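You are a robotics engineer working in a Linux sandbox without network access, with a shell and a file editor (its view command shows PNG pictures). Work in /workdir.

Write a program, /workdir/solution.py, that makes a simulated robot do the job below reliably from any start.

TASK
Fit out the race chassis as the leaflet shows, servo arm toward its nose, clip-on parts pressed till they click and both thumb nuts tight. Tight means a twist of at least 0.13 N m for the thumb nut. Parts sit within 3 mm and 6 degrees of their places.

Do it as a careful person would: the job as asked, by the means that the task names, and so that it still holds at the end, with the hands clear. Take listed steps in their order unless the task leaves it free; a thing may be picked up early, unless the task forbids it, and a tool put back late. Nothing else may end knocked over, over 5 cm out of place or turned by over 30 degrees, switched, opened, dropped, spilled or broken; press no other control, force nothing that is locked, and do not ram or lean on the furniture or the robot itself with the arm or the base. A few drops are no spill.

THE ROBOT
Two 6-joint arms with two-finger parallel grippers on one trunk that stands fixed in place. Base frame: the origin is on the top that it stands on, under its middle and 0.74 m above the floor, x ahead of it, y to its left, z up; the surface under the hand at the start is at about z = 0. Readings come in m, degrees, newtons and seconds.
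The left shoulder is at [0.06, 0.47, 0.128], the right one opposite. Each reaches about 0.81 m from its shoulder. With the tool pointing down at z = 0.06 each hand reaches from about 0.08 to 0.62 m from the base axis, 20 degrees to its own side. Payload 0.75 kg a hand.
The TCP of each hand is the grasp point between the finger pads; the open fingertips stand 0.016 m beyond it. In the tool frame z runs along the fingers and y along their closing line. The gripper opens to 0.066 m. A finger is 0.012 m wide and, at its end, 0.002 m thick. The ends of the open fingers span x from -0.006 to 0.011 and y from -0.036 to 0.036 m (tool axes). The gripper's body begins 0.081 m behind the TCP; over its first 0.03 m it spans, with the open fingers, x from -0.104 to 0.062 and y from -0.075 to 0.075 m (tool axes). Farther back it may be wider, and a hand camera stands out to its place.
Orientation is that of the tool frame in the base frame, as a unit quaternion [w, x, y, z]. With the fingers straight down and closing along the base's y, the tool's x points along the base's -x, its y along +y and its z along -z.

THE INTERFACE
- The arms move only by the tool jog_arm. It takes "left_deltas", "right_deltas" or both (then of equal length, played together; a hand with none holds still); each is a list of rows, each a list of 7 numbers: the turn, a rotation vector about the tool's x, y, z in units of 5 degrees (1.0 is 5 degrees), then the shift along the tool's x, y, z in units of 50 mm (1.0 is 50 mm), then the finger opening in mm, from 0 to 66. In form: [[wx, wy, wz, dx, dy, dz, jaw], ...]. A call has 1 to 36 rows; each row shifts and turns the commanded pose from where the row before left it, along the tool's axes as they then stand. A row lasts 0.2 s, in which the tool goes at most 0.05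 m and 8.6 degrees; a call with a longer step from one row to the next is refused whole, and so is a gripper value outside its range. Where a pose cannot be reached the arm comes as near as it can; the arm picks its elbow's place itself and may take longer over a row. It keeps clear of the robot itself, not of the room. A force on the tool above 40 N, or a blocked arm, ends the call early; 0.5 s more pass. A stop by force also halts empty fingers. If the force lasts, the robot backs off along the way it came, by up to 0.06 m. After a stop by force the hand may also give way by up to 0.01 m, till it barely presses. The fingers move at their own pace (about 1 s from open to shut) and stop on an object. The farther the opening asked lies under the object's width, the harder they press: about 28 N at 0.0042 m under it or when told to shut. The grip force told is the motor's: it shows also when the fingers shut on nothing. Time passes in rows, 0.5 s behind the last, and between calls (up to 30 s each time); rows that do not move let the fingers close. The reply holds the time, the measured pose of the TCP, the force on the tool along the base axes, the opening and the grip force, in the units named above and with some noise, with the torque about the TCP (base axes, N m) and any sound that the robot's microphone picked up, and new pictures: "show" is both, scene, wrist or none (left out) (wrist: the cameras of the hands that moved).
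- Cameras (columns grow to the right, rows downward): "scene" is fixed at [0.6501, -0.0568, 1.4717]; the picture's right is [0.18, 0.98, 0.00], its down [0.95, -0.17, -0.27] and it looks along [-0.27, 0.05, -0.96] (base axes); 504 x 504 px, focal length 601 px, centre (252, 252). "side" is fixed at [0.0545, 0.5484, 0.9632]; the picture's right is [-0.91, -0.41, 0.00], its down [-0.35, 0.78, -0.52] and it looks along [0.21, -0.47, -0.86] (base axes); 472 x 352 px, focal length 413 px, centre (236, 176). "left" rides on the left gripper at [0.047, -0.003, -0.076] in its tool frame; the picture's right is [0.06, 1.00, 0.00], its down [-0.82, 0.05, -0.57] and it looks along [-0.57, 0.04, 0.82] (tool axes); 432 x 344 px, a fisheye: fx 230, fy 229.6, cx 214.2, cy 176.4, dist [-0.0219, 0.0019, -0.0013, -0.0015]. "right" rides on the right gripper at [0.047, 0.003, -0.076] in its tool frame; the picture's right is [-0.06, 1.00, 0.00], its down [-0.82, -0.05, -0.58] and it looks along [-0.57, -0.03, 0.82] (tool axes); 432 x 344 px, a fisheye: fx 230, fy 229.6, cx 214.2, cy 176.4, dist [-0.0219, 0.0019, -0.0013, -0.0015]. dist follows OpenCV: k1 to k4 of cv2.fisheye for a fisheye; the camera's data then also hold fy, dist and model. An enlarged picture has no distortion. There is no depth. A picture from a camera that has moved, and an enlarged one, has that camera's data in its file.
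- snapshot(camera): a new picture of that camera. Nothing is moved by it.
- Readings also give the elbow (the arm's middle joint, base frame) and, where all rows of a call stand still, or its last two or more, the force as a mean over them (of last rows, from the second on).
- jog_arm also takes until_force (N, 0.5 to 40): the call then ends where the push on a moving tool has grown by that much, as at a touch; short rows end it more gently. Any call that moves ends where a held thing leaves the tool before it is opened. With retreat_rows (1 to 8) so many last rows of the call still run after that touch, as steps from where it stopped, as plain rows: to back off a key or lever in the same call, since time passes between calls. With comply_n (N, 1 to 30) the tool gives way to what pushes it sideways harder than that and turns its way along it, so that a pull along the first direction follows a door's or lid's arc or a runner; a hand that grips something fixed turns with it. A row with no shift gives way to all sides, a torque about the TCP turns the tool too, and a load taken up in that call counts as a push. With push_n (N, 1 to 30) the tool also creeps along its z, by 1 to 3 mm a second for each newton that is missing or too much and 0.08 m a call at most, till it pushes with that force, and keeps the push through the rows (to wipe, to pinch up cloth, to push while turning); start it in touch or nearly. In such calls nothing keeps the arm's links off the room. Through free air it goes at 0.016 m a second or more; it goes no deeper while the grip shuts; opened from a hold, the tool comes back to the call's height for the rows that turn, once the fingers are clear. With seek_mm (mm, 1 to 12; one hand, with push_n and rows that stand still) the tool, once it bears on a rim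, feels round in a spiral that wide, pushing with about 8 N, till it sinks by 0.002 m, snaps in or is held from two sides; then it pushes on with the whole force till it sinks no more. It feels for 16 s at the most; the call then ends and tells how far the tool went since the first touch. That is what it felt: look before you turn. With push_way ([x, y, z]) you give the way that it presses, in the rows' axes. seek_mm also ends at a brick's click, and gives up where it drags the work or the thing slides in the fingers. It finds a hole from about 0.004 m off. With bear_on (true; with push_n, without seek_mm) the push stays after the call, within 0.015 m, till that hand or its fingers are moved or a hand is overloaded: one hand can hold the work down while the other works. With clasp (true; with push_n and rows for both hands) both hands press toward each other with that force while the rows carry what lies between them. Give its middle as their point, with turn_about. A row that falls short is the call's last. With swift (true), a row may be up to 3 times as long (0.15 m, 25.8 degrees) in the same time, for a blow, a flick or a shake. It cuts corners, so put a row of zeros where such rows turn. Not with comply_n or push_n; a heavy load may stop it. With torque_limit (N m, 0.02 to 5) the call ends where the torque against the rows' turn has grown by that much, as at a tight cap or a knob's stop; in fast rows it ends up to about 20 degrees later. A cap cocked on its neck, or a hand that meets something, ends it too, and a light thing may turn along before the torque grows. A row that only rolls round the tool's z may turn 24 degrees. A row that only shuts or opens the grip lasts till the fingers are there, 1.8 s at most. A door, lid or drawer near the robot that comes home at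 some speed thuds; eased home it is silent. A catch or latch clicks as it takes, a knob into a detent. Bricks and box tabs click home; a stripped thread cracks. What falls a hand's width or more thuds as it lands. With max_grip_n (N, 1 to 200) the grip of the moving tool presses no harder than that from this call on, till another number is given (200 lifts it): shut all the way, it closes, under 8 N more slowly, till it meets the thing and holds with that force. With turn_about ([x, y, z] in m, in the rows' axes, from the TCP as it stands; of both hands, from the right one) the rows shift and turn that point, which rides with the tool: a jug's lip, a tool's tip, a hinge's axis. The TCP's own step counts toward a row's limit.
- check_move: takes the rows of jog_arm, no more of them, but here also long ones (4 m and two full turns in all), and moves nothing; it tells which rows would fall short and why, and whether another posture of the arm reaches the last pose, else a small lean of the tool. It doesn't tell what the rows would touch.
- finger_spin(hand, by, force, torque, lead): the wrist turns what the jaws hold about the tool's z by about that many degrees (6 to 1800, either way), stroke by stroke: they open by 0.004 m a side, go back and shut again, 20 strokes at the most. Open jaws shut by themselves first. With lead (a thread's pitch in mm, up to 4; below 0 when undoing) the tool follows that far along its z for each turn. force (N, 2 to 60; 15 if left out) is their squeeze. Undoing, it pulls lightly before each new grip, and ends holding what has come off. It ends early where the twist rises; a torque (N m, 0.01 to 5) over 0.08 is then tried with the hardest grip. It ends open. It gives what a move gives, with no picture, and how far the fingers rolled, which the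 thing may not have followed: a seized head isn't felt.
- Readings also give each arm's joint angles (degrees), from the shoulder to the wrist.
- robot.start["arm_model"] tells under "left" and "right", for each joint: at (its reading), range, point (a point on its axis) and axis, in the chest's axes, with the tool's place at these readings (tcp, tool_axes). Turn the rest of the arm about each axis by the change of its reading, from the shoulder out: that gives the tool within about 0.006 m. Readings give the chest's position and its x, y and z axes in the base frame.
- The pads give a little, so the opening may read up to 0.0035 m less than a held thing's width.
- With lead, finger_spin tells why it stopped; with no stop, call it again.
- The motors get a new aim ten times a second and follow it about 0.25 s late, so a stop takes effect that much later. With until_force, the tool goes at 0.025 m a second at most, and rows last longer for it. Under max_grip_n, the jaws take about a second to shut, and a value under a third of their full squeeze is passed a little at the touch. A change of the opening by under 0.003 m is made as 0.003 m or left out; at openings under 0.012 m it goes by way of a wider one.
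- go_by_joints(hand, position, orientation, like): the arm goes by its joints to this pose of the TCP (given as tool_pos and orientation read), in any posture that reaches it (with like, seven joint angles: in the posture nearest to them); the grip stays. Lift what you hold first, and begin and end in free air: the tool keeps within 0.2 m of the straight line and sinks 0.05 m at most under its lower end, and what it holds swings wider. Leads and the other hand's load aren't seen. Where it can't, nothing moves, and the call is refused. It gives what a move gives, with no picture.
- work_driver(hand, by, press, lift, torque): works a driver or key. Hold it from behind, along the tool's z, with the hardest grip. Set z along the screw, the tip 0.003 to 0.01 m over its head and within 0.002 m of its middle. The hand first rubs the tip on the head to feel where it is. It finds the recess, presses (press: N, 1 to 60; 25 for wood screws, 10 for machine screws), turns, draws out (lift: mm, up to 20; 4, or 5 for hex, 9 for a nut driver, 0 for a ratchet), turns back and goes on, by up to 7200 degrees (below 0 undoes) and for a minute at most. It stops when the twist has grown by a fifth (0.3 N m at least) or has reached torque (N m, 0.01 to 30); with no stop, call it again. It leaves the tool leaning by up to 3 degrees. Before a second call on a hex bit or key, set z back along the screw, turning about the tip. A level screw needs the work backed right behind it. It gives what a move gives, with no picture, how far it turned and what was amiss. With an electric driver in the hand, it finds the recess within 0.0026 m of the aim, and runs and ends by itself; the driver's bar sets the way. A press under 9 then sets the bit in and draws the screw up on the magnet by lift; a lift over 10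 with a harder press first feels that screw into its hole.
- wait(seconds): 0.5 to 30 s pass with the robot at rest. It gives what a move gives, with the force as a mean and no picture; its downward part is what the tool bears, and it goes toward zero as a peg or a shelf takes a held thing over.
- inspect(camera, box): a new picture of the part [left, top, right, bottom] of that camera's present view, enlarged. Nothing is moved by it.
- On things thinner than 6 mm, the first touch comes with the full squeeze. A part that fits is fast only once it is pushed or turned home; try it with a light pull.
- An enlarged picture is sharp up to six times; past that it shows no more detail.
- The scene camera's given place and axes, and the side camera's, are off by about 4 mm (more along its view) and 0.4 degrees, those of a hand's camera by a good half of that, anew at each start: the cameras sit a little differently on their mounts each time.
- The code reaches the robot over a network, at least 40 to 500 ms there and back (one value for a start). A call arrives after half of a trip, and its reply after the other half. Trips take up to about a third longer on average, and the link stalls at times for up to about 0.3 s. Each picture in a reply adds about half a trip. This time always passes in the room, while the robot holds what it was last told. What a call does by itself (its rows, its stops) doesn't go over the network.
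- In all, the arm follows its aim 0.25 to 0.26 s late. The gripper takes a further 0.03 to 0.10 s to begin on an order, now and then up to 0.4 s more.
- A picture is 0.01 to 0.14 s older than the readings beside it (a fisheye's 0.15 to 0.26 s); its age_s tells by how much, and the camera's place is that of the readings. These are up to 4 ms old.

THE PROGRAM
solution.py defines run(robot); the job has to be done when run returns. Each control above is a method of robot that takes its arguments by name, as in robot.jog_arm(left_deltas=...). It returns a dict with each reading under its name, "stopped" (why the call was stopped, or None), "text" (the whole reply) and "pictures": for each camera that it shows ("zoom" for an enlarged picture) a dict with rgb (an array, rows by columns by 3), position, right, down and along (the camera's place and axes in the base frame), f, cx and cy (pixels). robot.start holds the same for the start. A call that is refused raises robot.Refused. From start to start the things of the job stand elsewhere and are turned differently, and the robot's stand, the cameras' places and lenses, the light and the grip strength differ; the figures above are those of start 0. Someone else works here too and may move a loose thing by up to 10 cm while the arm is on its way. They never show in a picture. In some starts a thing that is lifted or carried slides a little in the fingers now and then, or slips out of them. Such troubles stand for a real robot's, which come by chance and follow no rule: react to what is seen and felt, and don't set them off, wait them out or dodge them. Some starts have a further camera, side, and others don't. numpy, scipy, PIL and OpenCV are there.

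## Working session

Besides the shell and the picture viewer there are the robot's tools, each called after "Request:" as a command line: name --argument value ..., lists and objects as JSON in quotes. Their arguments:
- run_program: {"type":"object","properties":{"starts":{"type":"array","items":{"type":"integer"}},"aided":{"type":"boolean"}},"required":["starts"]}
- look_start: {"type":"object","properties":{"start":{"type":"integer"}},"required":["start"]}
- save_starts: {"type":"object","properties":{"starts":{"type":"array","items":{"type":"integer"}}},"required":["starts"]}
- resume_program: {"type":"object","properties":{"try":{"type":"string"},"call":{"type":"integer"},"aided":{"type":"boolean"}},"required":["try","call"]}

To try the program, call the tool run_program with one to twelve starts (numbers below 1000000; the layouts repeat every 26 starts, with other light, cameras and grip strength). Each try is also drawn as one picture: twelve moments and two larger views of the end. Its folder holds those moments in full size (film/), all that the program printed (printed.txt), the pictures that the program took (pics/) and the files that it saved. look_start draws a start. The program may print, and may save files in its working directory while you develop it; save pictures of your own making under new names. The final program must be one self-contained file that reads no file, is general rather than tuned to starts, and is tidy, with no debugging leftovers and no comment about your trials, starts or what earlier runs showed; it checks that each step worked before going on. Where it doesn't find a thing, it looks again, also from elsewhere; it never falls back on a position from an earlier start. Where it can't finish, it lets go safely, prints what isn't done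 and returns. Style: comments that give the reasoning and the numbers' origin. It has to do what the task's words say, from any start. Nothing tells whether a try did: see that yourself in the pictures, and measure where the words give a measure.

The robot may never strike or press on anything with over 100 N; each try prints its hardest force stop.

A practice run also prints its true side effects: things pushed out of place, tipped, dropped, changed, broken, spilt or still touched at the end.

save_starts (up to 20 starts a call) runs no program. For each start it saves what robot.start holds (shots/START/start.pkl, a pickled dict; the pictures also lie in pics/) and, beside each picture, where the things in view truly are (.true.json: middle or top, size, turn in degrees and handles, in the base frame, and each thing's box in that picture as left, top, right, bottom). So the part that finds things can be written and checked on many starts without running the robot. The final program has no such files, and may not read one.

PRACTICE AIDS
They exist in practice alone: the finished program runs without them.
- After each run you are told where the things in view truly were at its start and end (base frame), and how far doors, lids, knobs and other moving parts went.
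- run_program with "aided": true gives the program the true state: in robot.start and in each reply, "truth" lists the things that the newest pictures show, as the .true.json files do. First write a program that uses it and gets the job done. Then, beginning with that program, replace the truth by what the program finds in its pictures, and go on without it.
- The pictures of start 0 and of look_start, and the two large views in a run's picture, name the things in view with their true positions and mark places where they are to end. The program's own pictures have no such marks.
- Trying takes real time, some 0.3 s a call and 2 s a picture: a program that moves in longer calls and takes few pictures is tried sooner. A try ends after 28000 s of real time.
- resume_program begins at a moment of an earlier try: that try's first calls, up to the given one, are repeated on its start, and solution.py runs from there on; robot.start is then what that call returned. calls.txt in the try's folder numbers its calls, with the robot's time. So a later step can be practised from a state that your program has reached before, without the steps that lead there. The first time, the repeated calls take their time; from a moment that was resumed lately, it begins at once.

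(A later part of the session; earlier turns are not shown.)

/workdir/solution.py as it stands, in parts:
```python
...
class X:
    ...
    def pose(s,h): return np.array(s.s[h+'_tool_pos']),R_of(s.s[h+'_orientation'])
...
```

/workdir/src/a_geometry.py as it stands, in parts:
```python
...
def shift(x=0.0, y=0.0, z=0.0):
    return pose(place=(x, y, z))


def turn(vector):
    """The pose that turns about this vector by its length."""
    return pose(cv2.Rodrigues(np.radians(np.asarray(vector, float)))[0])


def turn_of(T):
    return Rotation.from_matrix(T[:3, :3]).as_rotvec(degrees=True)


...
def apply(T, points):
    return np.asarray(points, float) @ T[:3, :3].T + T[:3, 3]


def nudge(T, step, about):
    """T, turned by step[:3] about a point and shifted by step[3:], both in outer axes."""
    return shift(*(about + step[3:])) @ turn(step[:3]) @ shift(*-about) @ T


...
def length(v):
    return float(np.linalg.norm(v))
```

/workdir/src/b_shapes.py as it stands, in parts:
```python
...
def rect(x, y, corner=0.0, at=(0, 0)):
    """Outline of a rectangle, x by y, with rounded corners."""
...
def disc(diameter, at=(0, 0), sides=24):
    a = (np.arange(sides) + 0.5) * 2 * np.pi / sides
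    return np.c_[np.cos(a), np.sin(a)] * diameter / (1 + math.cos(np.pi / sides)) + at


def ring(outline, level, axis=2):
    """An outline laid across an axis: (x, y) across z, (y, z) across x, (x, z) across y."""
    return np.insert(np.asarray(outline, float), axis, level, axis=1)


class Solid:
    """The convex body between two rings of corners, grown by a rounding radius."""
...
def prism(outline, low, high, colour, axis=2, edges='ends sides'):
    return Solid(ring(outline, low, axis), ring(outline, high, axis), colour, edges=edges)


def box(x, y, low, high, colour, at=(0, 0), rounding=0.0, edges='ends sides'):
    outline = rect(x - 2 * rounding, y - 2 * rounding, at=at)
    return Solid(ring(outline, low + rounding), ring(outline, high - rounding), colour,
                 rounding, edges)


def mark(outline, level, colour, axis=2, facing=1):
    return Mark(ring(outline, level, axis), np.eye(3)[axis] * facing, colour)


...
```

View /workdir/pics/m.png

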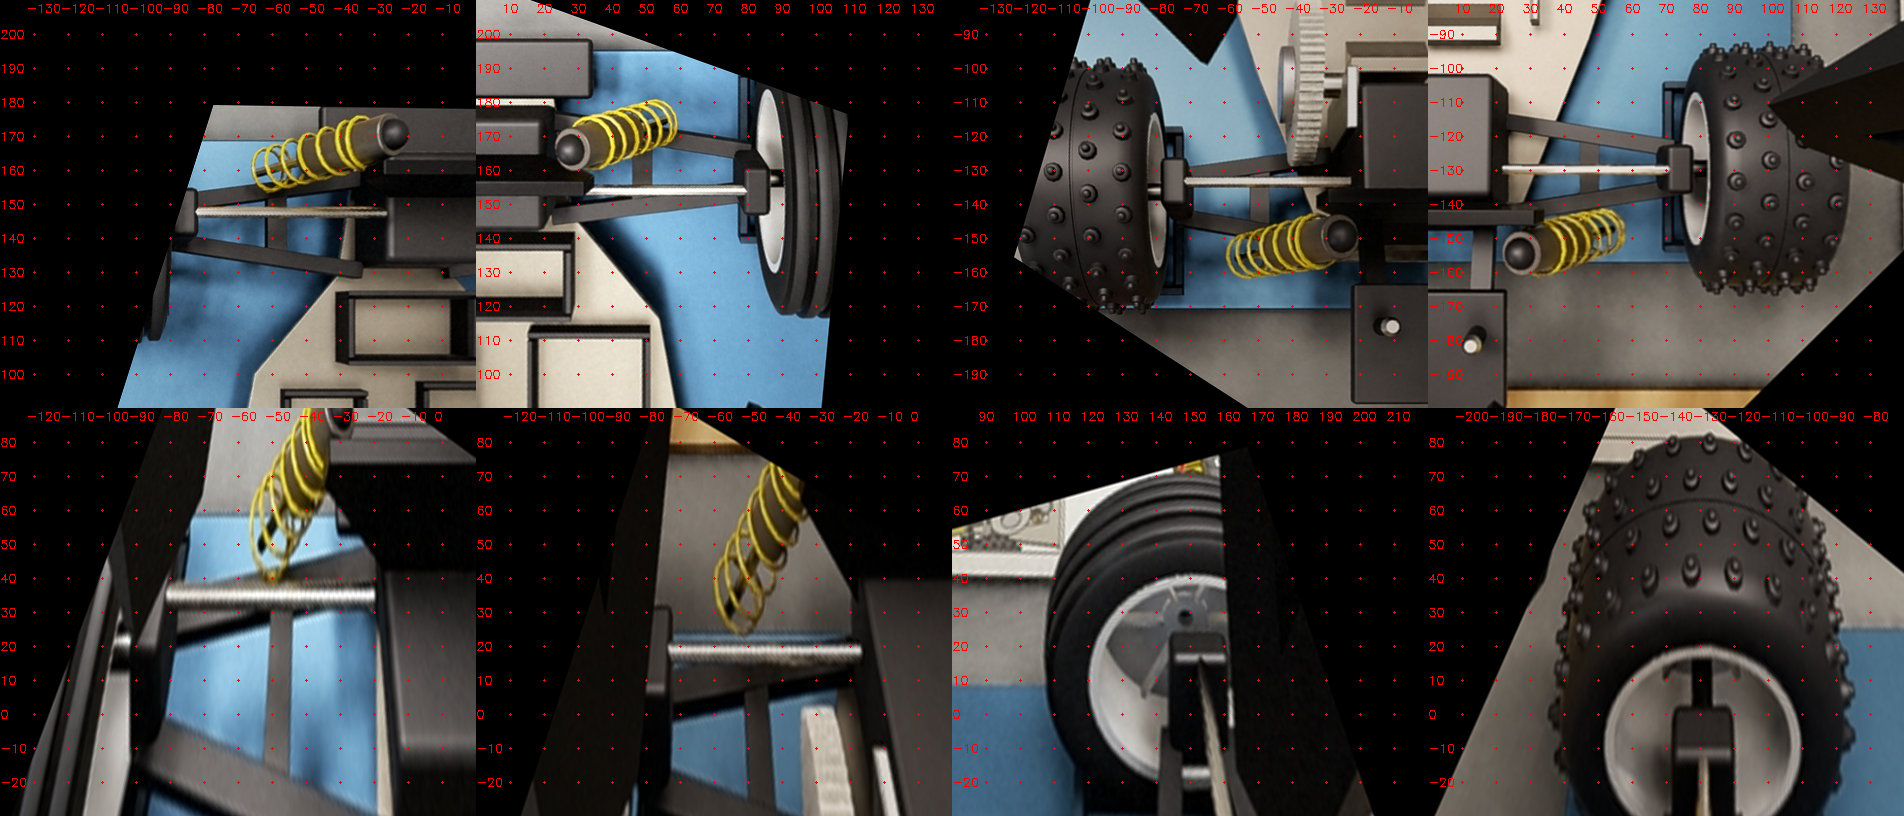

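```bash
cd /workdir && python - <<'E'
s=open('src/b_shapes.py').read()
s=s.replace('''def box(x, y, low''','''def rod(diameter, low, high, colour, at=(0, 0), axis=2, edges='ends sides', tip=None):
    """A cylinder, or a cone if the diameter of its tip is given."""
    sides = 32 if diameter > 25 else 24 if diameter > 9 else 16
    return Solid(ring(disc(diameter, at, sides), low, axis),
                 ring(disc(tip or diameter, at, sides), high, axis), colour, edges=edges)


def box(x, y, low''')
open('src/b_shapes.py','w').write(s)
E
cat > src/c_models.py <<'E'
# ----------------------------------------------------------------------------
# The kit. All sizes were measured in enlarged hand-camera pictures, to about 0.2 mm.
# The chassis frame has its origin on the plate, in the middle of the battery's pocket, with
# y toward the nose and z up. Each part is drawn in these axes as it sits in the leaflet.
# ----------------------------------------------------------------------------

OUTLINE = 'ends sides outline'

# The way the colour (red, green, blue) changes on leaving a face of each kind.
LEAVING = {
    'any': (0, 0, 0), 'metal': (0, 0, 0), 'dark': (1, 1, 1), 'white': (-1, -1, -1),
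    'plate': (-1, 0, 0), 'red': (-1, 1, 0), 'green': (3, -4, 1), 'blue': (1, 0, -1),
    'yellow': (0, -1, 1), 'purple': (-1, 2, -1), 'orange': (-1, 0, 1), 'brass': (-1, 0, 1),
}


def pocket(x, y, height, at):
    """A frame of four walls, 3 thick, with a lead-in on the inner top edge."""
    walls = []
    for s in (1, -1):
        def section(middle, half):
            return [(middle + s * (half - inward), z) for inward, z in
                    [(0, 0), (0, height), (1.35, height), (3, height - 1.1), (3, 0)]]
        walls.append(prism(section(at[1], y / 2), at[0] - x / 2, at[0] + x / 2, 'dark', 0, OUTLINE))
        walls.append(prism(section(at[0], x / 2), at[1] - y / 2 + 3, at[1] + y / 2 - 3, 'dark', 1,
                           'sides outline'))
    return walls


def chassis_pieces():
    half = [(23.5, -142), (47.3, -82.3), (67.85, -18.8), (67.85, 18.9), (53.9, 93.2), (19, 135)]
    pieces = [prism(half + [(-x, y) for x, y in half[::-1]], -2.5, 0, 'plate', edges='high')]
    pieces += pocket(103, 54, 8, (0, 0)) + pocket(31, 41, 6, (-29, 68))
    pieces += pocket(44, 47, 6, (29, 68)) + pocket(47, 27, 12, (0, 112))
    for s in (1, -1):
        stud, peg = (60 * s, 0), (16 * s, -175.8)
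        cradle = [(6.8, 0), (12.4, 4.5), (17.3, 10.5), (22.3, 10.5), (22.3, 0)]
        pieces += [
            rod(10.7, 0, 24.6, 'any', stud),
            rod(4.85, 24.6, 38.95, 'any', stud, edges='sides'),
            rod(4.85, 38.95, 39.95, 'any', stud, edges='sides high', tip=2.8),
            rod(5.3, 58.6, 67.8, 'any', peg, edges='sides'),
            rod(5.3, 67.8, 70.1, 'any', peg, edges='sides high', tip=3.3),
            prism([(-61.85 + s * y, z) for y, z in cradle], -15, 15, 'any', axis=0),
            prism([(s * x, z) for x, z in [(26.5, 0), (26.5, 3.6), (27.85, 11.6), (27.9, 0)]],
                  -77, -46.7, 'any', axis=1),
        ]
        # Wheels, shocks and wishbones only count as being in the way.
        pieces += [
            prism(disc(86, (152, 23), 12), 87 * s, 118 * s, 'any', 0, ''),
            prism(disc(92, (-133, 25), 12), 77 * s, 124 * s, 'any', 0, ''),
            box(66, 34, -4, 26, 'any', (53 * s, 155), edges=''),
            box(60, 34, -4, 28, 'any', (48 * s, -133), edges=''),
            Solid(ring(rect(18, 18, at=(55 * s, 167)), 5), ring(rect(16, 16, at=(29 * s, 167)), 66),
                  'any', edges=''),
            Solid(ring(rect(18, 18, at=(55 * s, -151)), 5), ring(rect(16, 16, at=(29 * s, -151)), 72),
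                  'any', edges=''),
        ]
    return pieces + [
        box(47.8, 33.8, 55.6, 58.6, 'dark', (0, -180.7), 0.5),                  # the wing's plate
        box(35.7, 39.8, 0, 47.6, 'dark', (0, -119.8), 1.8),                     # gearbox
        box(33.5, 41.3, 0, 29.5, 'dark', (0, 154.8), 1.7),                      # bulkhead
        prism([(-11, 20), (11, 20), (38, 71), (-38, 71)], -143.8, -139.8, 'dark', 1),
        prism([(-10, 20), (10, 20), (39, 62.4), (-39, 62.4)], 156.1, 160.1, 'dark', 1),
        rod(51.5, -38, -30.8, 'any', (-95.9, 27), axis=0),                      # spur gear
        box(78, 22, -3, 8, 'any', (0, 186), edges=''),                          # bumper
        box(264, 360, -26, -17, 'any', (0, 10), edges=''),                      # the jig
    ]


def controller_pieces():
    rim = [box(3, 37, 18.6, 21.4, 'metal', (17 * s, 0)) for s in (1, -1)]
    rim += [box(31, 3, 18.6, 21.4, 'metal', (0, 17 * s)) for s in (1, -1)]
    stripes = [mark(rect(28.2, 1.26, at=(0, 3.02 * k)), 18.6, 'dark') for k in range(-4, 5)]
    return [box(37, 40, 0, 7.7, 'dark', rounding=0.3),
            box(37, 40, 7.7, 18.6, 'metal', rounding=0.3)] + rim + stripes


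def receiver_pieces():
    sockets = [mark(rect(3.3, 3.35, at=(5 * k, -14)), 16, 'any') for k in (-1.5, -0.5, 0.5, 1.5)]
    return [box(24, 34, 0, 16, 'green', rounding=1.2, edges=OUTLINE)] + sockets


def servo_pieces():
    return [box(40, 20, 0, 36.5, 'dark', rounding=1),
            box(40.2, 20.2, 10.2, 25.4, 'purple', edges='ends'),
            box(54.2, 18, 26.5, 28.8, 'dark', rounding=0.5),
            rod(15, 36.5, 39.2, 'any', (10, 0)),
            rod(5.9, 39.2, 42.8, 'brass', (10, 0), edges='sides low'),
            rod(5.9, 42.8, 44, 'brass', (10, 0), edges='sides high', tip=4.5),
            mark(rect(18.2, 17.2, at=(-9.1, 0)), 36.5, 'purple')]


def fan_pieces():
    screws = [mark(disc(2.2, (12 * a, 12 * b), 8), 10.9, 'any') for a in (1, -1) for b in (1, -1)]
    return [prism(rect(30, 30, 2), 0, 10.9, 'dark'), mark(disc(27.45), 10.9, 'dark'),
            mark(disc(10), 10.8, 'white')] + screws


def cover_pieces():
    return [box(37.7, 47.7, 0, 20.6, 'blue', rounding=1)]


def servo_arm_pieces():
    lever = [(5.9, 0), (3.1, 22), (1.6, 23.9), (-1.6, 23.9), (-3.1, 22), (-5.9, 0)]
    return [rod(16, 0, 12, 'red', edges='sides low'), rod(16, 12, 12.9, 'red', tip=14),
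            prism(lever, 7.1, 10.9, 'red'), mark(disc(2.7, (0, 19.5), 8), 10.9, 'any'),
            mark(disc(4.8, sides=12), 13.2, 'metal')]


def motor_pieces():
    def band(low, high, colour, diameter=36, edges='ends sides'):
        return rod(diameter, low, high, colour, (0, 18), 0, edges)
    rings = [band(x - 0.5, x + 0.5, 'any', 36.1, 'ends') for x in (-15.2, -12.1, 12.1, 15.2)]
    return [band(-26.1, -19.9, 'metal'), band(-19.9, 19.5, 'dark', edges='sides'),
            band(19.5, 26.3, 'orange'), band(-38.3, -30.9, 'brass', 13.6)] + rings


def heat_sink_pieces():
    pieces = []
    for k in range(-4, 5):
        y = k * 41.9 / 8
        if abs(k) == 4:
            pieces.append(box(28, 2.1, 0, 32, 'purple', (0, y)))
        else:
            pieces.append(box(28, 2.1, math.sqrt(20.5 ** 2 - y * y), 32, 'purple', (0, y), edges='high'))
    for a, b in itertools.pairwise(np.radians(np.linspace(18, 162, 9))):
        arch = [(r * math.cos(t), r * math.sin(t)) for r, t in [(19.4, a), (19.4, b), (22.3, b), (22.3, a)]]
        pieces.append(prism(arch, -14, 14, 'purple', 0, 'ends outline'))
    return pieces


def battery_pieces():
    terminals = [mark(disc(5, (43.2, 15.7 * s), 12), 24.8, 'any') for s in (1, -1)]
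    return [box(96, 47, 0, 24.8, 'red', rounding=1.7, edges=OUTLINE),
            mark(rect(76.4, 39, at=(-0.4, 0)), 24.8, 'white')] + terminals


def brace_pieces():
    holes = [mark(disc(6.4, (60 * s, 0), 12), 3.4, 'any') for s in (1, -1)]
    return [prism(rect(140, 18, 4.7), 0, 3.4, 'dark', edges=OUTLINE),
            box(43.2, 13.5, 2.4, 15.2, 'dark', rounding=1, edges='high sides')] + holes


def nut_pieces():
    return [rod(18.6, 0, 12, 'green'), mark(disc(5.4, sides=16), 12, 'dark')]


def wing_pieces():
    front, rear = 13.6, -40.6
    side = [(front, 0), (front, 12.9), (-8.7, 26.9), (rear, 26.7), (rear, 11.3), (-26.5, 0)]
    walls = [([(front, 0), (front, 2.2), (-26.5, 2.2), (-26.5, 0)], 'outline sides'),
             ([(front, 0), (front, 12), (front - 2.6, 12), (front - 2.6, 0)], 'sides'),
             ([(-26.5, 0), (-26.5, 2.2), (rear, 13.5), (rear, 11.3)], 'outline sides'),
             ([(rear, 11.3), (rear, 25), (rear + 2.6, 25), (rear + 2.6, 11.3)], 'sides')]
    pieces = [prism(section, -74, 74, 'yellow', 0, edges) for section, edges in walls]
    for s in (1, -1):
        pieces += [prism(side, 74 * s, 77 * s, 'yellow', 0), prism(side, 43 * s, 46 * s, 'yellow', 0),
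                   mark(disc(6.4, (16 * s, 0), 12), 2.2, 'any')]
    return pieces


def clamp_pieces():
    return [prism(rect(52, 16, 3), 0, 14, 'blue')]


def finger_pieces(jaw):
    """The fingers in the tool frame: wedges that lean in toward their thin tips at z = 16."""
    pieces = []
    for s in (1, -1):
        def section(z, back, front, inner, outer):
            near, far = s * (jaw / 2 + inner), s * (jaw / 2 + outer)
            return ring([(back, near), (front, near), (front, far), (back, far)], z)
        tip, waist = section(16, -5.5, 4.5, 0, 1.2), section(-20, -19, 11.5, 3.5, 17.3)
        knuckle, root = section(-38, -31, 27, 5, 26), section(-81, -28, 22, 5, 28)
        pieces += [Solid(tip, waist, 'dark', edges='low sides outline'),
                   Solid(waist, knuckle, 'dark', edges=''), Solid(knuckle, root, 'dark', edges='')]
    return pieces
E
cat > src/e_arm.py <<'E'
# ----------------------------------------------------------------------------
# The arms
# ----------------------------------------------------------------------------

# Lengths of the links, from robot.start["arm_model"].
UPPER_ARM, FOREARM, WRIST = np.array([59.55, 0, 300]), 300.0, 199.8
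# The joints' ranges less a margin; the elbow also keeps 16 degrees away from full stretch.
JOINTS_LOW = np.array([-165, -98, 27, -110, 8, -168])
JOINTS_HIGH = np.array([165, 66, 170, 110, 122, 168])
# Torque for each degree that a joint trails its aim (N m), and how far friction holds it back.
JOINT_STIFFNESS = np.radians([43, 265, 227, 10.4, 37, 10.4])
JOINT_LAG = np.array([0.2, 0.5, 0.55, 0.1, 0.3, 0.1])
OPEN = 66.0


class Stopped(Exception):
    """A move ended before its last row."""


def upright(yaw):
    """The tool's turn with the fingers straight down; at yaw 0 the camera is on the robot's side."""
    return turn(Z * yaw) @ turn(Y * 180)


class Arm:
    """One arm. Its readings differ from the true joints by offsets that are found by sight."""

    def __init__(self, robot, name):
        self.robot, self.name, self.side = robot, name, -1 if name == 'left' else 1
        start = robot.start
        self.shoulder = 1000 * np.add(start['arm_model'][name]['point'][1], start['chest position'])
        self.offsets = np.zeros(6)
        self.lens = start['pictures'][name]
        axes = np.c_[self.lens['right'], self.lens['down'], self.lens['along']]
        camera = pose(Rotation.from_matrix(axes).as_matrix(), np.multiply(self.lens['position'], 1000))
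        self.mount = inv(self.read_pose(start)) @ camera
        self.take_in(start)
        self.aim, self.jaw = self.reading.copy(), OPEN
        self.lead = np.array([-JOINT_LAG, JOINT_LAG])

    # Kinematics

    def chain(self, q):
        """The tool's pose, and a point on each joint's axis with the axis itself."""
        T, points, axes = shift(*self.shoulder), [], []
        spin = Z * self.side
        links = [(0, 0, 0), (0, 0, 0), UPPER_ARM, (0, 0, FOREARM), (0, 0, 0), (0, 0, 0)]
        for link, axis, degrees in zip(links, [spin, Y, Y, spin, Y, spin], q):
            T = T @ shift(*link) @ turn(axis * degrees)
            points.append(T[:3, 3])
            axes.append(T[:3, :3] @ axis)
        return T @ shift(z=WRIST), np.array(points), np.array(axes)

    def place(self, q):
        return self.chain(q)[0]

    def rates(self, q, point=(0, 0, 0)):
        """Turn and shift of a point of the tool for one degree of each joint."""
        T, points, axes = self.chain(q)
        return np.c_[axes, np.cross(axes, apply(T, point) - points) * math.radians(1)].T

    def solve(self, T, slack=0.0):
        """The joints, elbow up, that give this pose; None if it is out of reach."""
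        x, y, z = apply(T, (0, 0, -WRIST)) - self.shoulder
        reach, upper = math.hypot(x, y, z), length(UPPER_ARM)
        bend = (reach ** 2 - upper ** 2 - FOREARM ** 2) / (2 * upper * FOREARM)
        if abs(bend) >= 1:
            return None
        kink = math.degrees(math.atan2(UPPER_ARM[0], UPPER_ARM[2]))
        rise = math.acos((reach ** 2 + upper ** 2 - FOREARM ** 2) / (2 * reach * upper))
        waist = math.degrees(math.atan2(y, x))
        shoulder = math.degrees(math.atan2(math.hypot(x, y), z) - rise) - kink
        elbow = math.degrees(math.acos(bend)) + kink
        W = inv(turn(Z * waist) @ turn(Y * (shoulder + elbow))) @ T
        roll, pitch, twist = np.degrees([math.atan2(W[1, 2], W[0, 2]), math.acos(min(W[2, 2], 1)),
                                         math.atan2(W[2, 1], -W[2, 0])])
        q = np.array([waist * self.side, shoulder, elbow, roll * self.side, pitch, twist * self.side])
        return q if (q > JOINTS_LOW - slack).all() and (q < JOINTS_HIGH + slack).all() else None

    # Readings

    def read_pose(self, reply):
        w, x, y, z = reply[self.name + '_orientation']
        return pose(Rotation.from_quat([x, y, z, w]).as_matrix(),
                    np.multiply(reply[self.name + '_tool_pos'], 1000))

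    def take_in(self, reply):
        # The joints are told to 0.1 degree only; the tool's pose gives the next digit.
        q = np.delete(reply[self.name + '_joint angles'], 2)
        J = self.rates(q) / 0.04
        error = gap(self.read_pose(reply), self.place(q)) / 0.04
        self.reading = q + np.linalg.solve(J.T @ J + np.eye(6) / 0.04 ** 2, J.T @ error)
        self.width = 1000 * reply[self.name + '_gripper_width']
        self.reply = reply

    @property
    def joints(self):
        return self.reading + self.offsets

    @property
    def tool(self):
        return self.place(self.joints)

    # Moves

    def call(self, control, **arguments):
        reply = getattr(self.robot, control)(**arguments)
        self.take_in(reply)
        return reply

    def play(self, aims, jaw=None, hold=0, **options):
        """Leads the aim through these joint readings, in rows that jog_arm takes."""
        self.jaw = self.jaw if jaw is None else float(np.clip(jaw, 0, OPEN))
        steps, q, T = [], self.aim, self.place(self.aim)
        pending = list(aims)
        pending += (pending[-1:] or [q]) * hold
        while pending:
            T_next = self.place(pending[0])
            step = inv(T) @ T_next
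            if length(step[:3, 3]) > 49 or length(turn_of(step)) > 8.5:
                pending.insert(0, (q + pending[0]) / 2)
                continue
            q, T = pending.pop(0), T_next
            steps.append((q, [*(turn_of(step) / 5), *(step[:3, 3] / 50), self.jaw]))
        for first in range(0, len(steps), 36):
            batch = steps[first:first + 36]
            rows = [[float(v) for v in row] for _, row in batch]
            reply = self.call('jog_arm', **{self.name + '_deltas': rows}, **options)
            self.aim = batch[-1][0]
            if reply['stopped'] or 'out of reach' in reply['text']:
                self.aim = self.reading.copy()
                raise Stopped(reply['stopped'] or 'out of reach')

    def aim_for(self, q, q_before):
        """The aim that brings the joints from q_before to q against their friction."""
        way = np.clip((q - q_before) / 0.06, -1, 1)
        return q - self.offsets + self.lead[0] * (1 - way) / 2 + self.lead[1] * (1 + way) / 2

    def learn_lead(self, q_before):
        """Notes how far each joint that has just moved freely trails its aim."""
        moved = self.joints - q_before
        for j in np.flatnonzero(np.abs(moved) > 0.12):
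            k = int(moved[j] > 0)
            change = self.aim[j] - self.reading[j] - self.lead[k, j]
            self.lead[k, j] += 0.7 * change
            self.lead[1 - k, j] += 0.3 * change

    def line(self, T, start=None, pace=12.0):
        """Joints along the straight line to T, at most pace mm or half as many degrees apart."""
        start = self.tool if start is None else start
        step = gap(T, start)
        count = math.ceil(max(length(step[3:]), 2 * length(step[:3]), 0.1) / pace)
        path = [self.solve(nudge(start, step * k / count, start[:3, 3]), slack=6)
                for k in range(1, count + 1)]
        if any(q is None for q in path):
            raise Stopped('out of reach')
        return path

    def glide(self, T, pace=12.0, jaw=None, hold=1, free=True):
        """Moves the tool along a straight line to T."""
        path = [self.joints] + self.line(T, pace=pace)
        # The way that each joint goes is judged over the last few rows.
        self.play([self.aim_for(q, path[max(0, k - 3)]) for k, q in enumerate(path[1:])], jaw, hold)
        if free:
            self.learn_lead(path[max(0, len(path) - 5)])
E
cat > build.py <<'E'
import sys,glob
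def build(extra=None,skip=()):
    s='\n\n\n'.join(open(f).read().strip('\n') for f in sorted(glob.glob('/workdir/src/*.py')) if not any(k in f for k in skip))+'\n'
    for f in extra or []: s+='\n\n'+open(f).read()
    open('/workdir/solution.py','w').write(s)
if __name__=='__main__': build(sys.argv[1:])
E
cat > rec.py <<'E'
import pickle
class Rec:
    def __init__(s,robot): s.r=robot;s.start=robot.start;s.Refused=robot.Refused;s.log=[('start',robot.start)];s.tag=''
    def __getattr__(s,n):
        def f(**k):
            r=getattr(s.r,n)(**k);s.log.append((n,s.tag,k,r));return r
        return f
    def save(s): pickle.dump(s.log,open('log.pkl','wb'))
E
cat > x1.py <<'E'
np.set_printoptions(precision=2,suppress=True,linewidth=200)
def jmove(a,T,jaw=None):
    q=a.solve(T);n=int(max(np.abs(q-a.joints).max()/5,3));a.play([a.aim+(q-a.offsets-a.aim)*(1-np.cos(np.pi*k/n))/2 for k in range(1,n+1)],jaw,2)
def run(robot):
    R=Rec(robot);L=Arm(R,'left');A=Arm(R,'right');rng=np.random.default_rng(0);D=[]
    jmove(L,shift(300,400,250)@upright(0));jmove(A,shift(300,-400,250)@upright(0))
    for a in(L,A):
      for (x,y) in((350,60),(370,-10),(250,330)):
        T=shift(x,-y*a.side,150)@upright(0)
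        if a.solve(T) is None: T=T@turn(Y*-12)
        jmove(a,shift(z=30)@T@turn(Y*-8));print('--',a.name,a.joints)
        for dz in(20,10,6,3,0,0,-8):
            G=shift(z=dz)@T;a.glide(G,pace=4);print(dz,gap(a.tool,G,(0,0,16)),a.aim-a.reading)
      jmove(a,shift(300,-400*a.side,250)@upright(0))
    a=L
    for lean in(0,-25):
        T=shift(130,0,50)@upright(-80)@turn(Y*lean);jmove(a,shift(z=80)@T,0);a.glide(T);a.glide(shift(z=-20)@T);q0=a.joints;G=shift(z=-20)@T
        def note(t): print(t,a.tool[:3,3],a.aim-a.reading,a.reply['left_mean force'] if 'left_mean force' in a.reply else a.reply['left_contact_force'],a.reply['left_ft_torque']);D.append((t,a.joints,a.aim-a.reading,a.reply))
        for dz in(-5,-10,-15,-20,-25,-30,-35,-40):
            a.play([a.aim_for(a.solve(shift(z=dz)@G),q0)],hold=3);note(dz)
        G=shift(z=-30)@G
        for d in((0,0,0),(6,0,0),(-6,0,0),(0,0,0),(0,6,0),(0,-6,0),(0,0,0)):
            a.play([a.aim_for(a.solve(shift(*d)@G),q0)],hold=3);note(d)
        a.glide(shift(z=80)@T,free=False)
    T=shift(250,250,200)@upright(0);q=Rotation.from_matrix(T[:3,:3]).as_quat()
    r=a.call('go_by_joints',hand='left',position=list(T[:3,3]/1e3),orientation=[float(v) for v in np.roll(q,1)]);print(r['text'],a.solve(T)-a.reading)
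    a.aim=a.solve(T);a.play([],hold=3);print(a.aim-a.reading);a.glide(shift(x=20)@T);print(a.aim-a.reading);a.glide(T);print(a.aim-a.reading)
    R.save();pickle.dump(D,open('press.pkl','wb'))
E
python build.py rec.py x1.py && python -c "import solution"
```

```text
(no output)
```

Request:
run_program --starts '[2]'

```text
start 2: the program crashed; ended at 112 s after 63 calls; force stops 1, the hardest at 47 N; side effects: none; picture: runs/011_start2/film.png
truly, at the start (base frame, m): steering servo middle [0.231, 0.255, 0.028], turned -95.0 degrees; radio receiver middle [0.231, 0.213, 0.012], turned -167.0 degrees; speed controller middle [0.383, 0.245, 0.017], turned 162.0 degrees; brushless motor middle [0.212, -0.372, 0.024], turned -89.0 degrees; race battery middle [0.246, -0.269, 0.019], turned -92.0 degrees; battery brace middle [0.352, -0.402, 0.014], turned -163.0 degrees; buggy wing middle [0.387, -0.287, 0.02], turned -89.0 degrees; servo arm middle [0.486, 0.255, 0.006], turned -90.0 degrees; receiver cover middle [0.299, 0.384, 0.015], turned -129.0 degrees; cooling fan middle [0.366, 0.322, 0.012], turned -95.0 degrees; heat sink middle [0.413, -0.413, 0.019], turned -107.0 degrees; thumb nut middle [0.418, 0.315, 0.013], turned 12.0 degrees; thumb nut middle [0.327, 0.247, 0.013], turned 90.0 degrees; wing clamp middle [0.468, 0.334, 0.013], turned -148.0 degrees; race chassis middle [0.325, -0.015, 0.052], turned -90.0 degrees; set-up jig middle [0.325, -0.004, 0.007], turned -90.0 degrees
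truly, at the end (base frame, m): steering servo middle [0.231, 0.255, 0.028], turned -95.0 degrees; radio receiver middle [0.231, 0.213, 0.012], turned -167.0 degrees; speed controller middle [0.383, 0.245, 0.017], turned 162.0 degrees; brushless motor middle [0.212, -0.372, 0.024], turned -89.0 degrees; race battery middle [0.246, -0.269, 0.019], turned -92.0 degrees; battery brace middle [0.352, -0.402, 0.014], turned -163.0 degrees; buggy wing middle [0.387, -0.287, 0.02], turned -89.0 degrees; servo arm middle [0.486, 0.255, 0.006], turned -90.0 degrees; receiver cover middle [0.299, 0.384, 0.015], turned -129.0 degrees; cooling fan middle [0.366, 0.322, 0.012], turned -95.0 degrees; heat sink middle [0.413, -0.413, 0.019], turned -107.0 degrees; thumb nut middle [0.418, 0.315, 0.013], turned 12.0 degrees; thumb nut middle [0.327, 0.247, 0.013], turned 90.0 degrees; wing clamp middle [0.468, 0.334, 0.013], turned -148.0 degrees; set-up jig middle [0.325, -0.004, 0.007], turned -90.0 degrees; race chassis middle [0.325, -0.015, 0.052], turned -90.0 degrees
10 [ -1.37   0.7    0.01   0.4   -0.28 -12.54] [-0.01 -2.2   1.24  0.29 -0.79  0.26]
6 [-0.63  0.45  0.19  0.26  0.9  -8.43] [ 0.01 -2.36  1.38  0.12 -0.67  0.41]
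3 [-0.43  0.09 -0.15  0.67 -0.24 -3.1 ] [-0.03 -2.63  1.75  0.07 -0.99  0.3 ]
0 [-0.08 -0.09 -0.07  0.42 -0.64 -0.1 ] [-0.02 -2.35  1.38  0.32 -0.8   0.27]
0 [-0.03 -0.13 -0.06  0.35 -0.6   0.32] [-0.02 -1.7   0.15  0.33 -0.14 -0.07]
-8 [-0.1  -0.15 -0.02  0.33 -0.54 -0.39] [-0.07 -2.25  1.12  0.37 -0.64  0.24]
-- right [ 40.89 -26.77 125.28  -5.21  75.38  41.92]
20 [ 1.93 -1.78 -0.1  -2.99 -1.27  6.73] [ 0.04  0.96 -0.57 -0.32  0.46  0.24]
10 [ 0.6  -0.5  -0.1  -1.88 -0.74  0.2 ] [ 0.2   1.09  0.2  -0.32  0.04  0.33]
6 [ 0.31 -0.24 -0.13 -0.04  0.39  0.91] [ 0.17  1.09 -0.57 -0.37  0.02  0.14]
3 [ 0.13  0.15 -0.19 -1.14 -0.47 -0.49] [ 0.22  1.18  0.18 -0.46  0.    0.12]
0 [ 0.13  0.13 -0.2  -0.54 -0.16 -0.01] [ 0.31  1.21  0.18 -0.45 -0.05  0.17]
0 [-0.06  0.23 -0.18  0.13  0.47 -0.6 ] [ 0.2   0.91 -0.5  -0.36 -0.02  0.06]
-8 [ 0.15 -0.06 -0.1  -0.18  0.43  0.9 ] [ 0.07  1.13  0.3  -0.35 -0.1   0.04]
-5 [129.3   -0.01  23.69] [-0.12  0.41  0.38  0.53 -0.2  -0.31] [-0.11, 0.38, 2.74] [-0.11, -0.09, 0.01]
-10 [129.6    0.09  20.31] [-0.07  0.49  0.58  0.52 -0.59 -0.28] [0.09, -2.09, 3.56] [0.18, -0.04, 0.01]
-15 [129.8   -0.31  15.19] [-0.05  0.47  0.58  0.49 -0.46 -0.26] [0.14, -2.01, 3.65] [0.22, -0.01, 0.0]
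-20 [129.8   -0.51  13.31] [-0.04  0.77  0.73  0.46 -0.82 -0.33] [-0.13, -1.08, 12.4] [0.33, 0.01, 0.0]
-25 [129.8  -0.5  13.3] [-0.04  1.26  0.92  0.46 -1.46 -0.33] [-0.43, 1.02, 20.16] [0.43, 0.03, 0.01]
-30 [129.8   -0.39  13.3 ] [-0.03  1.87  0.92  0.45 -1.87 -0.33] [-1.06, 5.15, 25.42] [0.55, 0.02, -0.03]
-35 [129.8   -0.39  13.31] [-0.04  2.48  0.91  0.48 -2.25 -0.34] [-1.68, 9.52, 32.87] [0.66, 0.05, -0.02]
Traceback (most recent call last):
  File "solution.py", line 758, in run
    a.play([a.aim_for(a.solve(shift(z=dz)@G),q0)],hold=3);note(dz)
    ~~~~~~^^^^^^^^^^^^^^^^^^^^^^^^^^^^^^^^^^^^^^^^^^^^^^^
  File "solution.py", line 693, in play
    raise Stopped(reply['stopped'] or 'out of reach')
<run_path>.Stopped: stopped in row 3 (left hand): the force on the tool passed its limit at 47 N (the readings are from after the stop); the commanded pose is now the measured one
```

```bash
cd /workdir && head -36 runs/011_start2/printed.txt
```

```text
-- left [57.25 25.99 62.11 -6.64 87.72 57.34]
20 [0.02 0.02 0.07 0.4  0.2  2.4 ] [-0.15  0.42  0.04  0.1  -0.24 -0.12]
10 [ 0.13  0.08  0.1   0.27 -0.34 -2.31] [ 0.18 -0.78  0.71  0.01 -0.35 -0.15]
6 [ 0.21  0.14  0.1   0.07 -0.04 -3.5 ] [ 0.02 -0.79  0.49  0.03 -0.14 -0.21]
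3 [ 0.19  0.12  0.1   0.07 -0.05 -2.31] [ 0.02 -0.76  0.51  0.03 -0.15 -0.21]
0 [ 0.26  0.16  0.11 -0.03  0.46 -2.4 ] [ 0.04 -0.72  0.4   0.04 -0.15 -0.2 ]
0 [ 0.19  0.24 -0.23 -0.46 -0.04 -0.81] [ 0.08 -0.74 -0.05 -0.06 -0.31  0.11]
-8 [-0.04  0.06  0.05  0.19 -0.6   1.2 ] [-0.   -0.66  0.95 -0.17 -0.59  0.12]
-- left [ 63.2   40.66  38.9  -17.67  90.81  61.43]
20 [-0.3   0.08  0.18  0.77 -0.76 -0.51] [-0.06  0.31  0.19 -0.12 -0.13 -0.14]
10 [  1.21   0.74   0.    -0.08  -0.3  -11.93] [ 0.25 -2.19  1.7  -0.21 -1.06  0.18]
6 [  1.08   0.55  -0.28  -0.34   0.38 -12.73] [ 0.06 -2.11  0.52 -0.12 -0.33  0.32]
3 [ 0.32  0.13 -0.08 -0.12  0.06 -3.29] [ 0.   -2.13  0.66 -0.05 -0.44  0.32]
0 [ 0.3   0.12 -0.08 -0.13  0.16 -0.  ] [ 0.   -2.48  1.5  -0.03 -1.13  0.5 ]
0 [ 0.26  0.09 -0.08 -0.03  0.17  0.4 ] [ 0.02 -2.43  1.5  -0.02 -1.11  0.51]
-8 [ 0.37  0.12 -0.16  0.28 -0.32 -1.3 ] [ 0.04 -2.69  1.65  0.01 -1.1   0.58]
-- left [ 40.92 -26.49 125.27  -5.32  75.46  41.89]
20 [-1.68 -1.73  0.24 -2.63  2.11  6.52] [ 0.26  0.77 -0.52 -0.4   0.18  0.27]
10 [-0.52 -0.41  0.21 -3.07  0.56 -0.89] [ 0.18  0.96  0.12 -0.45 -0.12  0.2 ]
6 [-0.41 -0.29  0.18 -0.31 -1.21  0.6 ] [-0.03  0.96 -0.68 -0.43 -0.   -0.17]
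3 [-0.09  0.21 -0.22 -0.56 -0.53 -0.91] [ 0.1   0.76  0.29 -0.47 -0.01  0.38]
0 [-0.03  0.25 -0.05 -0.57 -0.31  0.3 ] [ 0.17  0.66  0.43 -0.45 -0.27  0.5 ]
0 [-0.68 -0.58  0.2  -1.14 -0.19  2.1 ] [ 0.17 -0.44  0.05 -0.48  0.08  0.3 ]
-8 [-0.36  0.1   0.23 -0.53 -0.8   0.19] [ 0.24  1.08  0.11 -0.64  0.07  0.25]
-- right [57.31 25.77 62.37 -6.64 87.45 57.01]
20 [-0.01 -0.18 -0.12  0.35  0.31  2.8 ] [-0.25  0.44  0.08  0.25 -0.18 -0.26]
10 [-0.19  0.12 -0.17  0.17 -0.56 -1.2 ] [-0.15 -0.63  0.7   0.21 -0.51 -0.34]
6 [-0.11 -0.08  0.04 -0.48  0.76 -0.3 ] [-0.01 -0.64  0.87  0.23 -0.56 -0.32]
3 [-0.13 -0.02 -0.01  0.7  -0.43  0.6 ] [-0.24 -0.62  1.11  0.3  -0.82 -0.17]
0 [-0.07 -0.08  0.04  0.22  0.26 -0.3 ] [ 0.01 -0.61  1.12  0.32 -0.75  0.03]
0 [-0.37  0.21  0.02 -0.65 -1.2  -4.3 ] [-0.21 -0.6   0.41  0.26 -0.15 -0.05]
-8 [-0.09  0.04  0.02 -0.2  -0.33 -2.  ] [-0.1  -0.16  0.26  0.2  -0.05 -0.01]
-- right [ 63.17  40.45  39.21 -17.73  90.59  61.59]
20 [ 0.11 -0.08  0.05  0.42  0.33  1.  ] [-0.24  0.32  0.18  0.22 -0.06 -0.08]
10 [ -1.37   0.7    0.01   0.4   -0.28 -12.54] [-0.01 -2.2   1.24  0.29 -0.79  0.26]
6 [-0.63  0.45  0.19  0.26  0.9  -8.43] [ 0.01 -2.36  1.38  0.12 -0.67  0.41]
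```

```bash
cd /workdir && cat > x1.py <<'E'
np.set_printoptions(precision=2,suppress=True,linewidth=200)
def jq(a,q,jaw=None):
    n=int(max(np.abs(q-a.joints).max()/5,3));a.play([a.aim+(q-a.offsets-a.aim)*(1-np.cos(np.pi*k/n))/2 for k in range(1,n+1)],jaw,2)
def run(robot):
    R=Rec(robot);L=Arm(R,'left');A=Arm(R,'right');D=[]
    jq(A,A.solve(shift(300,-400,250)@upright(0)));a=L
    for q in([57,-27,115,0,80,50],[57,15,65,0,90,50],[57,36,39,0,91,50]):
        q=np.array(q,float);jq(a,q)
        for j in range(6):
            if j in(0,3,5) and q[1]!=15: continue
            amp=3 if j in(1,2) else 1.5
            for t in np.r_[np.linspace(0,1,6)[1:],np.linspace(1,-1,13)[1:],np.linspace(-1,0,7)[1:]]:
                u=q.copy();u[j]+=amp*t;a.play([u]);D.append((q[1],j,u,a.reading.copy(),a.reply))
    pickle.dump(D,open('loops.pkl','wb'))
E
python build.py rec.py x1.py
```

```text
(no output)
```

Request:
run_program --starts '[2]'

```text
start 2: the program ran to its end; ended at 277 s after 280 calls; force stops 0; side effects: none; picture: runs/012_start2/film.png
truly, at the start (base frame, m): steering servo middle [0.231, 0.255, 0.028], turned -95.0 degrees; radio receiver middle [0.231, 0.213, 0.012], turned -167.0 degrees; speed controller middle [0.383, 0.245, 0.017], turned 162.0 degrees; brushless motor middle [0.212, -0.372, 0.024], turned -89.0 degrees; race battery middle [0.246, -0.269, 0.019], turned -92.0 degrees; battery brace middle [0.352, -0.402, 0.014], turned -163.0 degrees; buggy wing middle [0.387, -0.287, 0.02], turned -89.0 degrees; servo arm middle [0.486, 0.255, 0.006], turned -90.0 degrees; receiver cover middle [0.299, 0.384, 0.015], turned -129.0 degrees; cooling fan middle [0.366, 0.322, 0.012], turned -95.0 degrees; heat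 sink middle [0.413, -0.413, 0.019], turned -107.0 degrees; thumb nut middle [0.418, 0.315, 0.013], turned 12.0 degrees; thumb nut middle [0.327, 0.247, 0.013], turned 90.0 degrees; wing clamp middle [0.468, 0.334, 0.013], turned -148.0 degrees; race chassis middle [0.325, -0.015, 0.052], turned -90.0 degrees; set-up jig middle [0.325, -0.004, 0.007], turned -90.0 degrees
truly, at the end (base frame, m): steering servo middle [0.231, 0.255, 0.028], turned -95.0 degrees; radio receiver middle [0.231, 0.213, 0.012], turned -167.0 degrees; speed controller middle [0.383, 0.245, 0.017], turned 162.0 degrees; brushless motor middle [0.212, -0.372, 0.024], turned -89.0 degrees; race battery middle [0.246, -0.269, 0.019], turned -92.0 degrees; battery brace middle [0.352, -0.402, 0.014], turned -163.0 degrees; buggy wing middle [0.387, -0.287, 0.02], turned -89.0 degrees; servo arm middle [0.486, 0.255, 0.006], turned -90.0 degrees; receiver cover middle [0.299, 0.384, 0.015], turned -129.0 degrees; cooling fan middle [0.366, 0.322, 0.012], turned -95.0 degrees; heat sink middle [0.413, -0.413, 0.019], turned -107.0 degrees; thumb nut middle [0.418, 0.315, 0.013], turned 12.0 degrees; thumb nut middle [0.327, 0.247, 0.013], turned 90.0 degrees; wing clamp middle [0.468, 0.334, 0.013], turned -148.0 degrees; race chassis middle [0.325, -0.015, 0.052], turned -90.0 degrees; set-up jig middle [0.325, -0.004, 0.007], turned -90.0 degrees
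```

```bash
cd /workdir && python -c "import matplotlib" ; python - <<'E'
import pickle,numpy as np
np.set_printoptions(precision=2,suppress=True,linewidth=220)
D=pickle.load(open('runs/012_start2/loops.pkl','rb'))
for k in range(0,len(D),23):
    d=D[k:k+23];j=d[0][1];print(d[0][0],j,np.array([e[2][j]-e[3][j] for e in d]))
    if j in(1,2): print('    other',np.array([e[2][3-j]-e[3][3-j] for e in d]))
E
```

```text
-27.0 1 [ 0.31  0.96  1.27  1.22  1.12  0.6   0.1  -0.38 -0.3  -0.25 -0.39 -0.3  -0.16 -0.31 -0.15 -0.5  -0.03  0.5   1.07  1.29  1.11  1.28  1.46]
    other [-0.14 -0.2  -0.22 -0.23 -0.23 -0.23 -0.22 -0.22 -0.26 -0.25 -0.23 -0.25 -0.26 -0.24 -0.19 -0.23 -0.24 -0.28 -0.28 -0.31 -0.32 -0.3  -0.33]
-27.0 2 [ 0.04 -0.01 -0.11 -0.19  0.04 -0.48 -0.68 -0.71 -0.98 -0.85 -0.83 -0.81 -0.94 -0.81 -0.92 -0.89 -0.93 -0.41  0.06  0.12 -0.18  0.04 -0.13]
    other [1.18 1.12 1.11 1.12 1.09 1.05 0.89 0.91 0.86 0.86 0.84 0.87 0.85 0.85 0.85 0.83 0.81 0.82 0.84 0.84 0.83 0.8  0.82]
-27.0 4 [ 0.4   0.66  0.66  0.5   0.58  0.3   0.02 -0.01 -0.19 -0.08 -0.33 -0.16 -0.4  -0.04 -0.27 -0.07 -0.32 -0.04  0.21  0.25  0.27  0.25  0.43]
15.0 0 [ 0.39  0.19  0.18  0.21  0.11 -0.02 -0.03 -0.23 -0.16 -0.02 -0.2  -0.12 -0.13 -0.11 -0.02 -0.07 -0.11  0.13  0.22  0.18  0.2   0.34  0.18]
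15.0 1 [ 0.61  0.59  0.68  0.68  0.66  0.12 -0.38 -0.89 -1.37 -1.52 -1.58 -1.61 -1.71 -1.8  -1.82 -1.81 -1.8  -1.15 -0.65 -0.14  0.36  0.6   0.33]
    other [-0.02 -0.05 -0.08 -0.05 -0.05  0.1   0.09  0.16  0.17  0.17  0.3   0.25  0.3   0.25  0.28  0.31  0.32  0.2   0.23  0.23  0.2   0.21  0.18]
15.0 2 [ 0.41  0.5   0.69  0.67  0.51 -0.03 -0.28  0.07 -0.4  -0.24 -0.14 -0.07 -0.27  0.01 -0.01  0.07 -0.31  0.22  0.51  0.46  0.26  0.75  0.48]
    other [0.33 0.31 0.28 0.24 0.24 0.24 0.22 0.24 0.24 0.22 0.19 0.2  0.19 0.2  0.19 0.17 0.16 0.16 0.15 0.1  0.11 0.09 0.09]
15.0 3 [ 0.12  0.29  0.45 -0.09  0.21 -0.03 -0.11 -0.32 -0.01 -0.23 -0.27 -0.01 -0.26 -0.15 -0.27 -0.34 -0.07  0.04  0.28  0.15  0.05  0.11  0.09]
15.0 4 [-0.51 -0.21 -0.27  0.04 -0.01 -0.45 -0.37 -0.54 -0.48 -0.62 -0.51 -0.75 -0.71 -0.58 -0.82 -0.63 -0.46 -0.17 -0.29 -0.07 -0.1  -0.49 -0.29]
15.0 5 [ 0.29  0.32  0.2   0.17  0.47  0.23 -0.03 -0.27 -0.31 -0.36 -0.5  -0.54 -0.31 -0.35 -0.22 -0.15 -0.4  -0.15  0.1  -0.08  0.17  0.03  0.08]
36.0 1 [ 0.22 -0.13 -0.05  0.01 -0.1  -0.67 -1.18 -1.65 -2.11 -2.62 -2.98 -2.82 -2.78 -3.1  -3.28 -3.08 -2.86 -2.32 -1.79 -1.26 -0.77 -0.32 -0.7 ]
    other [0.53 0.79 0.83 0.88 0.93 1.33 1.32 1.58 1.8  1.56 1.68 1.64 1.88 2.19 2.27 2.23 2.2  2.1  1.51 1.98 1.96 1.68 1.91]
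36.0 2 [1.87 1.63 1.78 1.46 1.92 1.48 1.42 1.85 1.93 1.97 1.87 1.85 1.91 1.9  1.91 2.2  3.67 2.61 2.39 2.68 2.21 1.66 2.17]
    other [-0.74 -0.74 -0.76 -0.84 -0.82 -0.81 -0.84 -0.8  -0.79 -0.77 -0.79 -0.89 -0.88 -0.83 -0.83 -1.03 -1.6  -1.77 -1.78 -1.78 -1.81 -1.76 -1.79]
36.0 4 [-0.79 -1.18 -0.93 -1.14 -1.22 -1.25 -1.51 -1.68 -1.79 -1.78 -1.31 -1.59 -1.1  -1.3  -1.65 -1.76 -2.14 -1.48 -0.98 -1.05 -0.97 -1.14 -1.1 ]Traceback (most recent call last):
  File "<string>", line 1, in <module>
    import matplotlib
ModuleNotFoundError: No module named 'matplotlib'
```

```bash
cd /workdir && cat > x1.py <<'E'
np.set_printoptions(precision=2,suppress=True,linewidth=200)
def jq(a,q,jaw=None):
    n=int(max(np.abs(q-a.joints).max()/5,3));a.play([a.aim+(q-a.offsets-a.aim)*(1-np.cos(np.pi*k/n))/2 for k in range(1,n+1)],jaw,2)
def run(robot):
    R=Rec(robot);L=Arm(R,'left');A=Arm(R,'right');D=[]
    for a in(A,L):
        T=shift(300,-400*a.side,250)@upright(0);q=Rotation.from_matrix(T[:3,:3]).as_quat()
        r=a.call('go_by_joints',hand=a.name,position=list(T[:3,3]/1e3),orientation=[float(v) for v in np.roll(q,1)]);print(r['text'][:200],a.solve(T)-a.reading)
        a.aim=a.solve(T);a.play([],hold=3);print(a.aim-a.reading)
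    for q in([57,-27,115,0,80,50],[57,15,65,0,90,50],[57,36,39,0,91,50],[57,43,28,0,91,50]):
        q=np.array(q,float);jq(a,q);amp=np.array([1.5,3,3,1.5,1.5,1.5]);E=[]
        for t in np.r_[1,np.linspace(1,-1,13)[1:],np.linspace(-1,1,13)[1:]]:
            u=q+amp*t;a.play([u]);E.append(u-a.reading)
        E=np.array(E);lo,hi=E[7:13].mean(0),E[-6:].mean(0);print(q[1],'centre',(lo+hi)/2,'half',(hi-lo)/2,'sd',E[-6:].std(0))
E
python build.py rec.py x1.py
```

```text
(no output)
```

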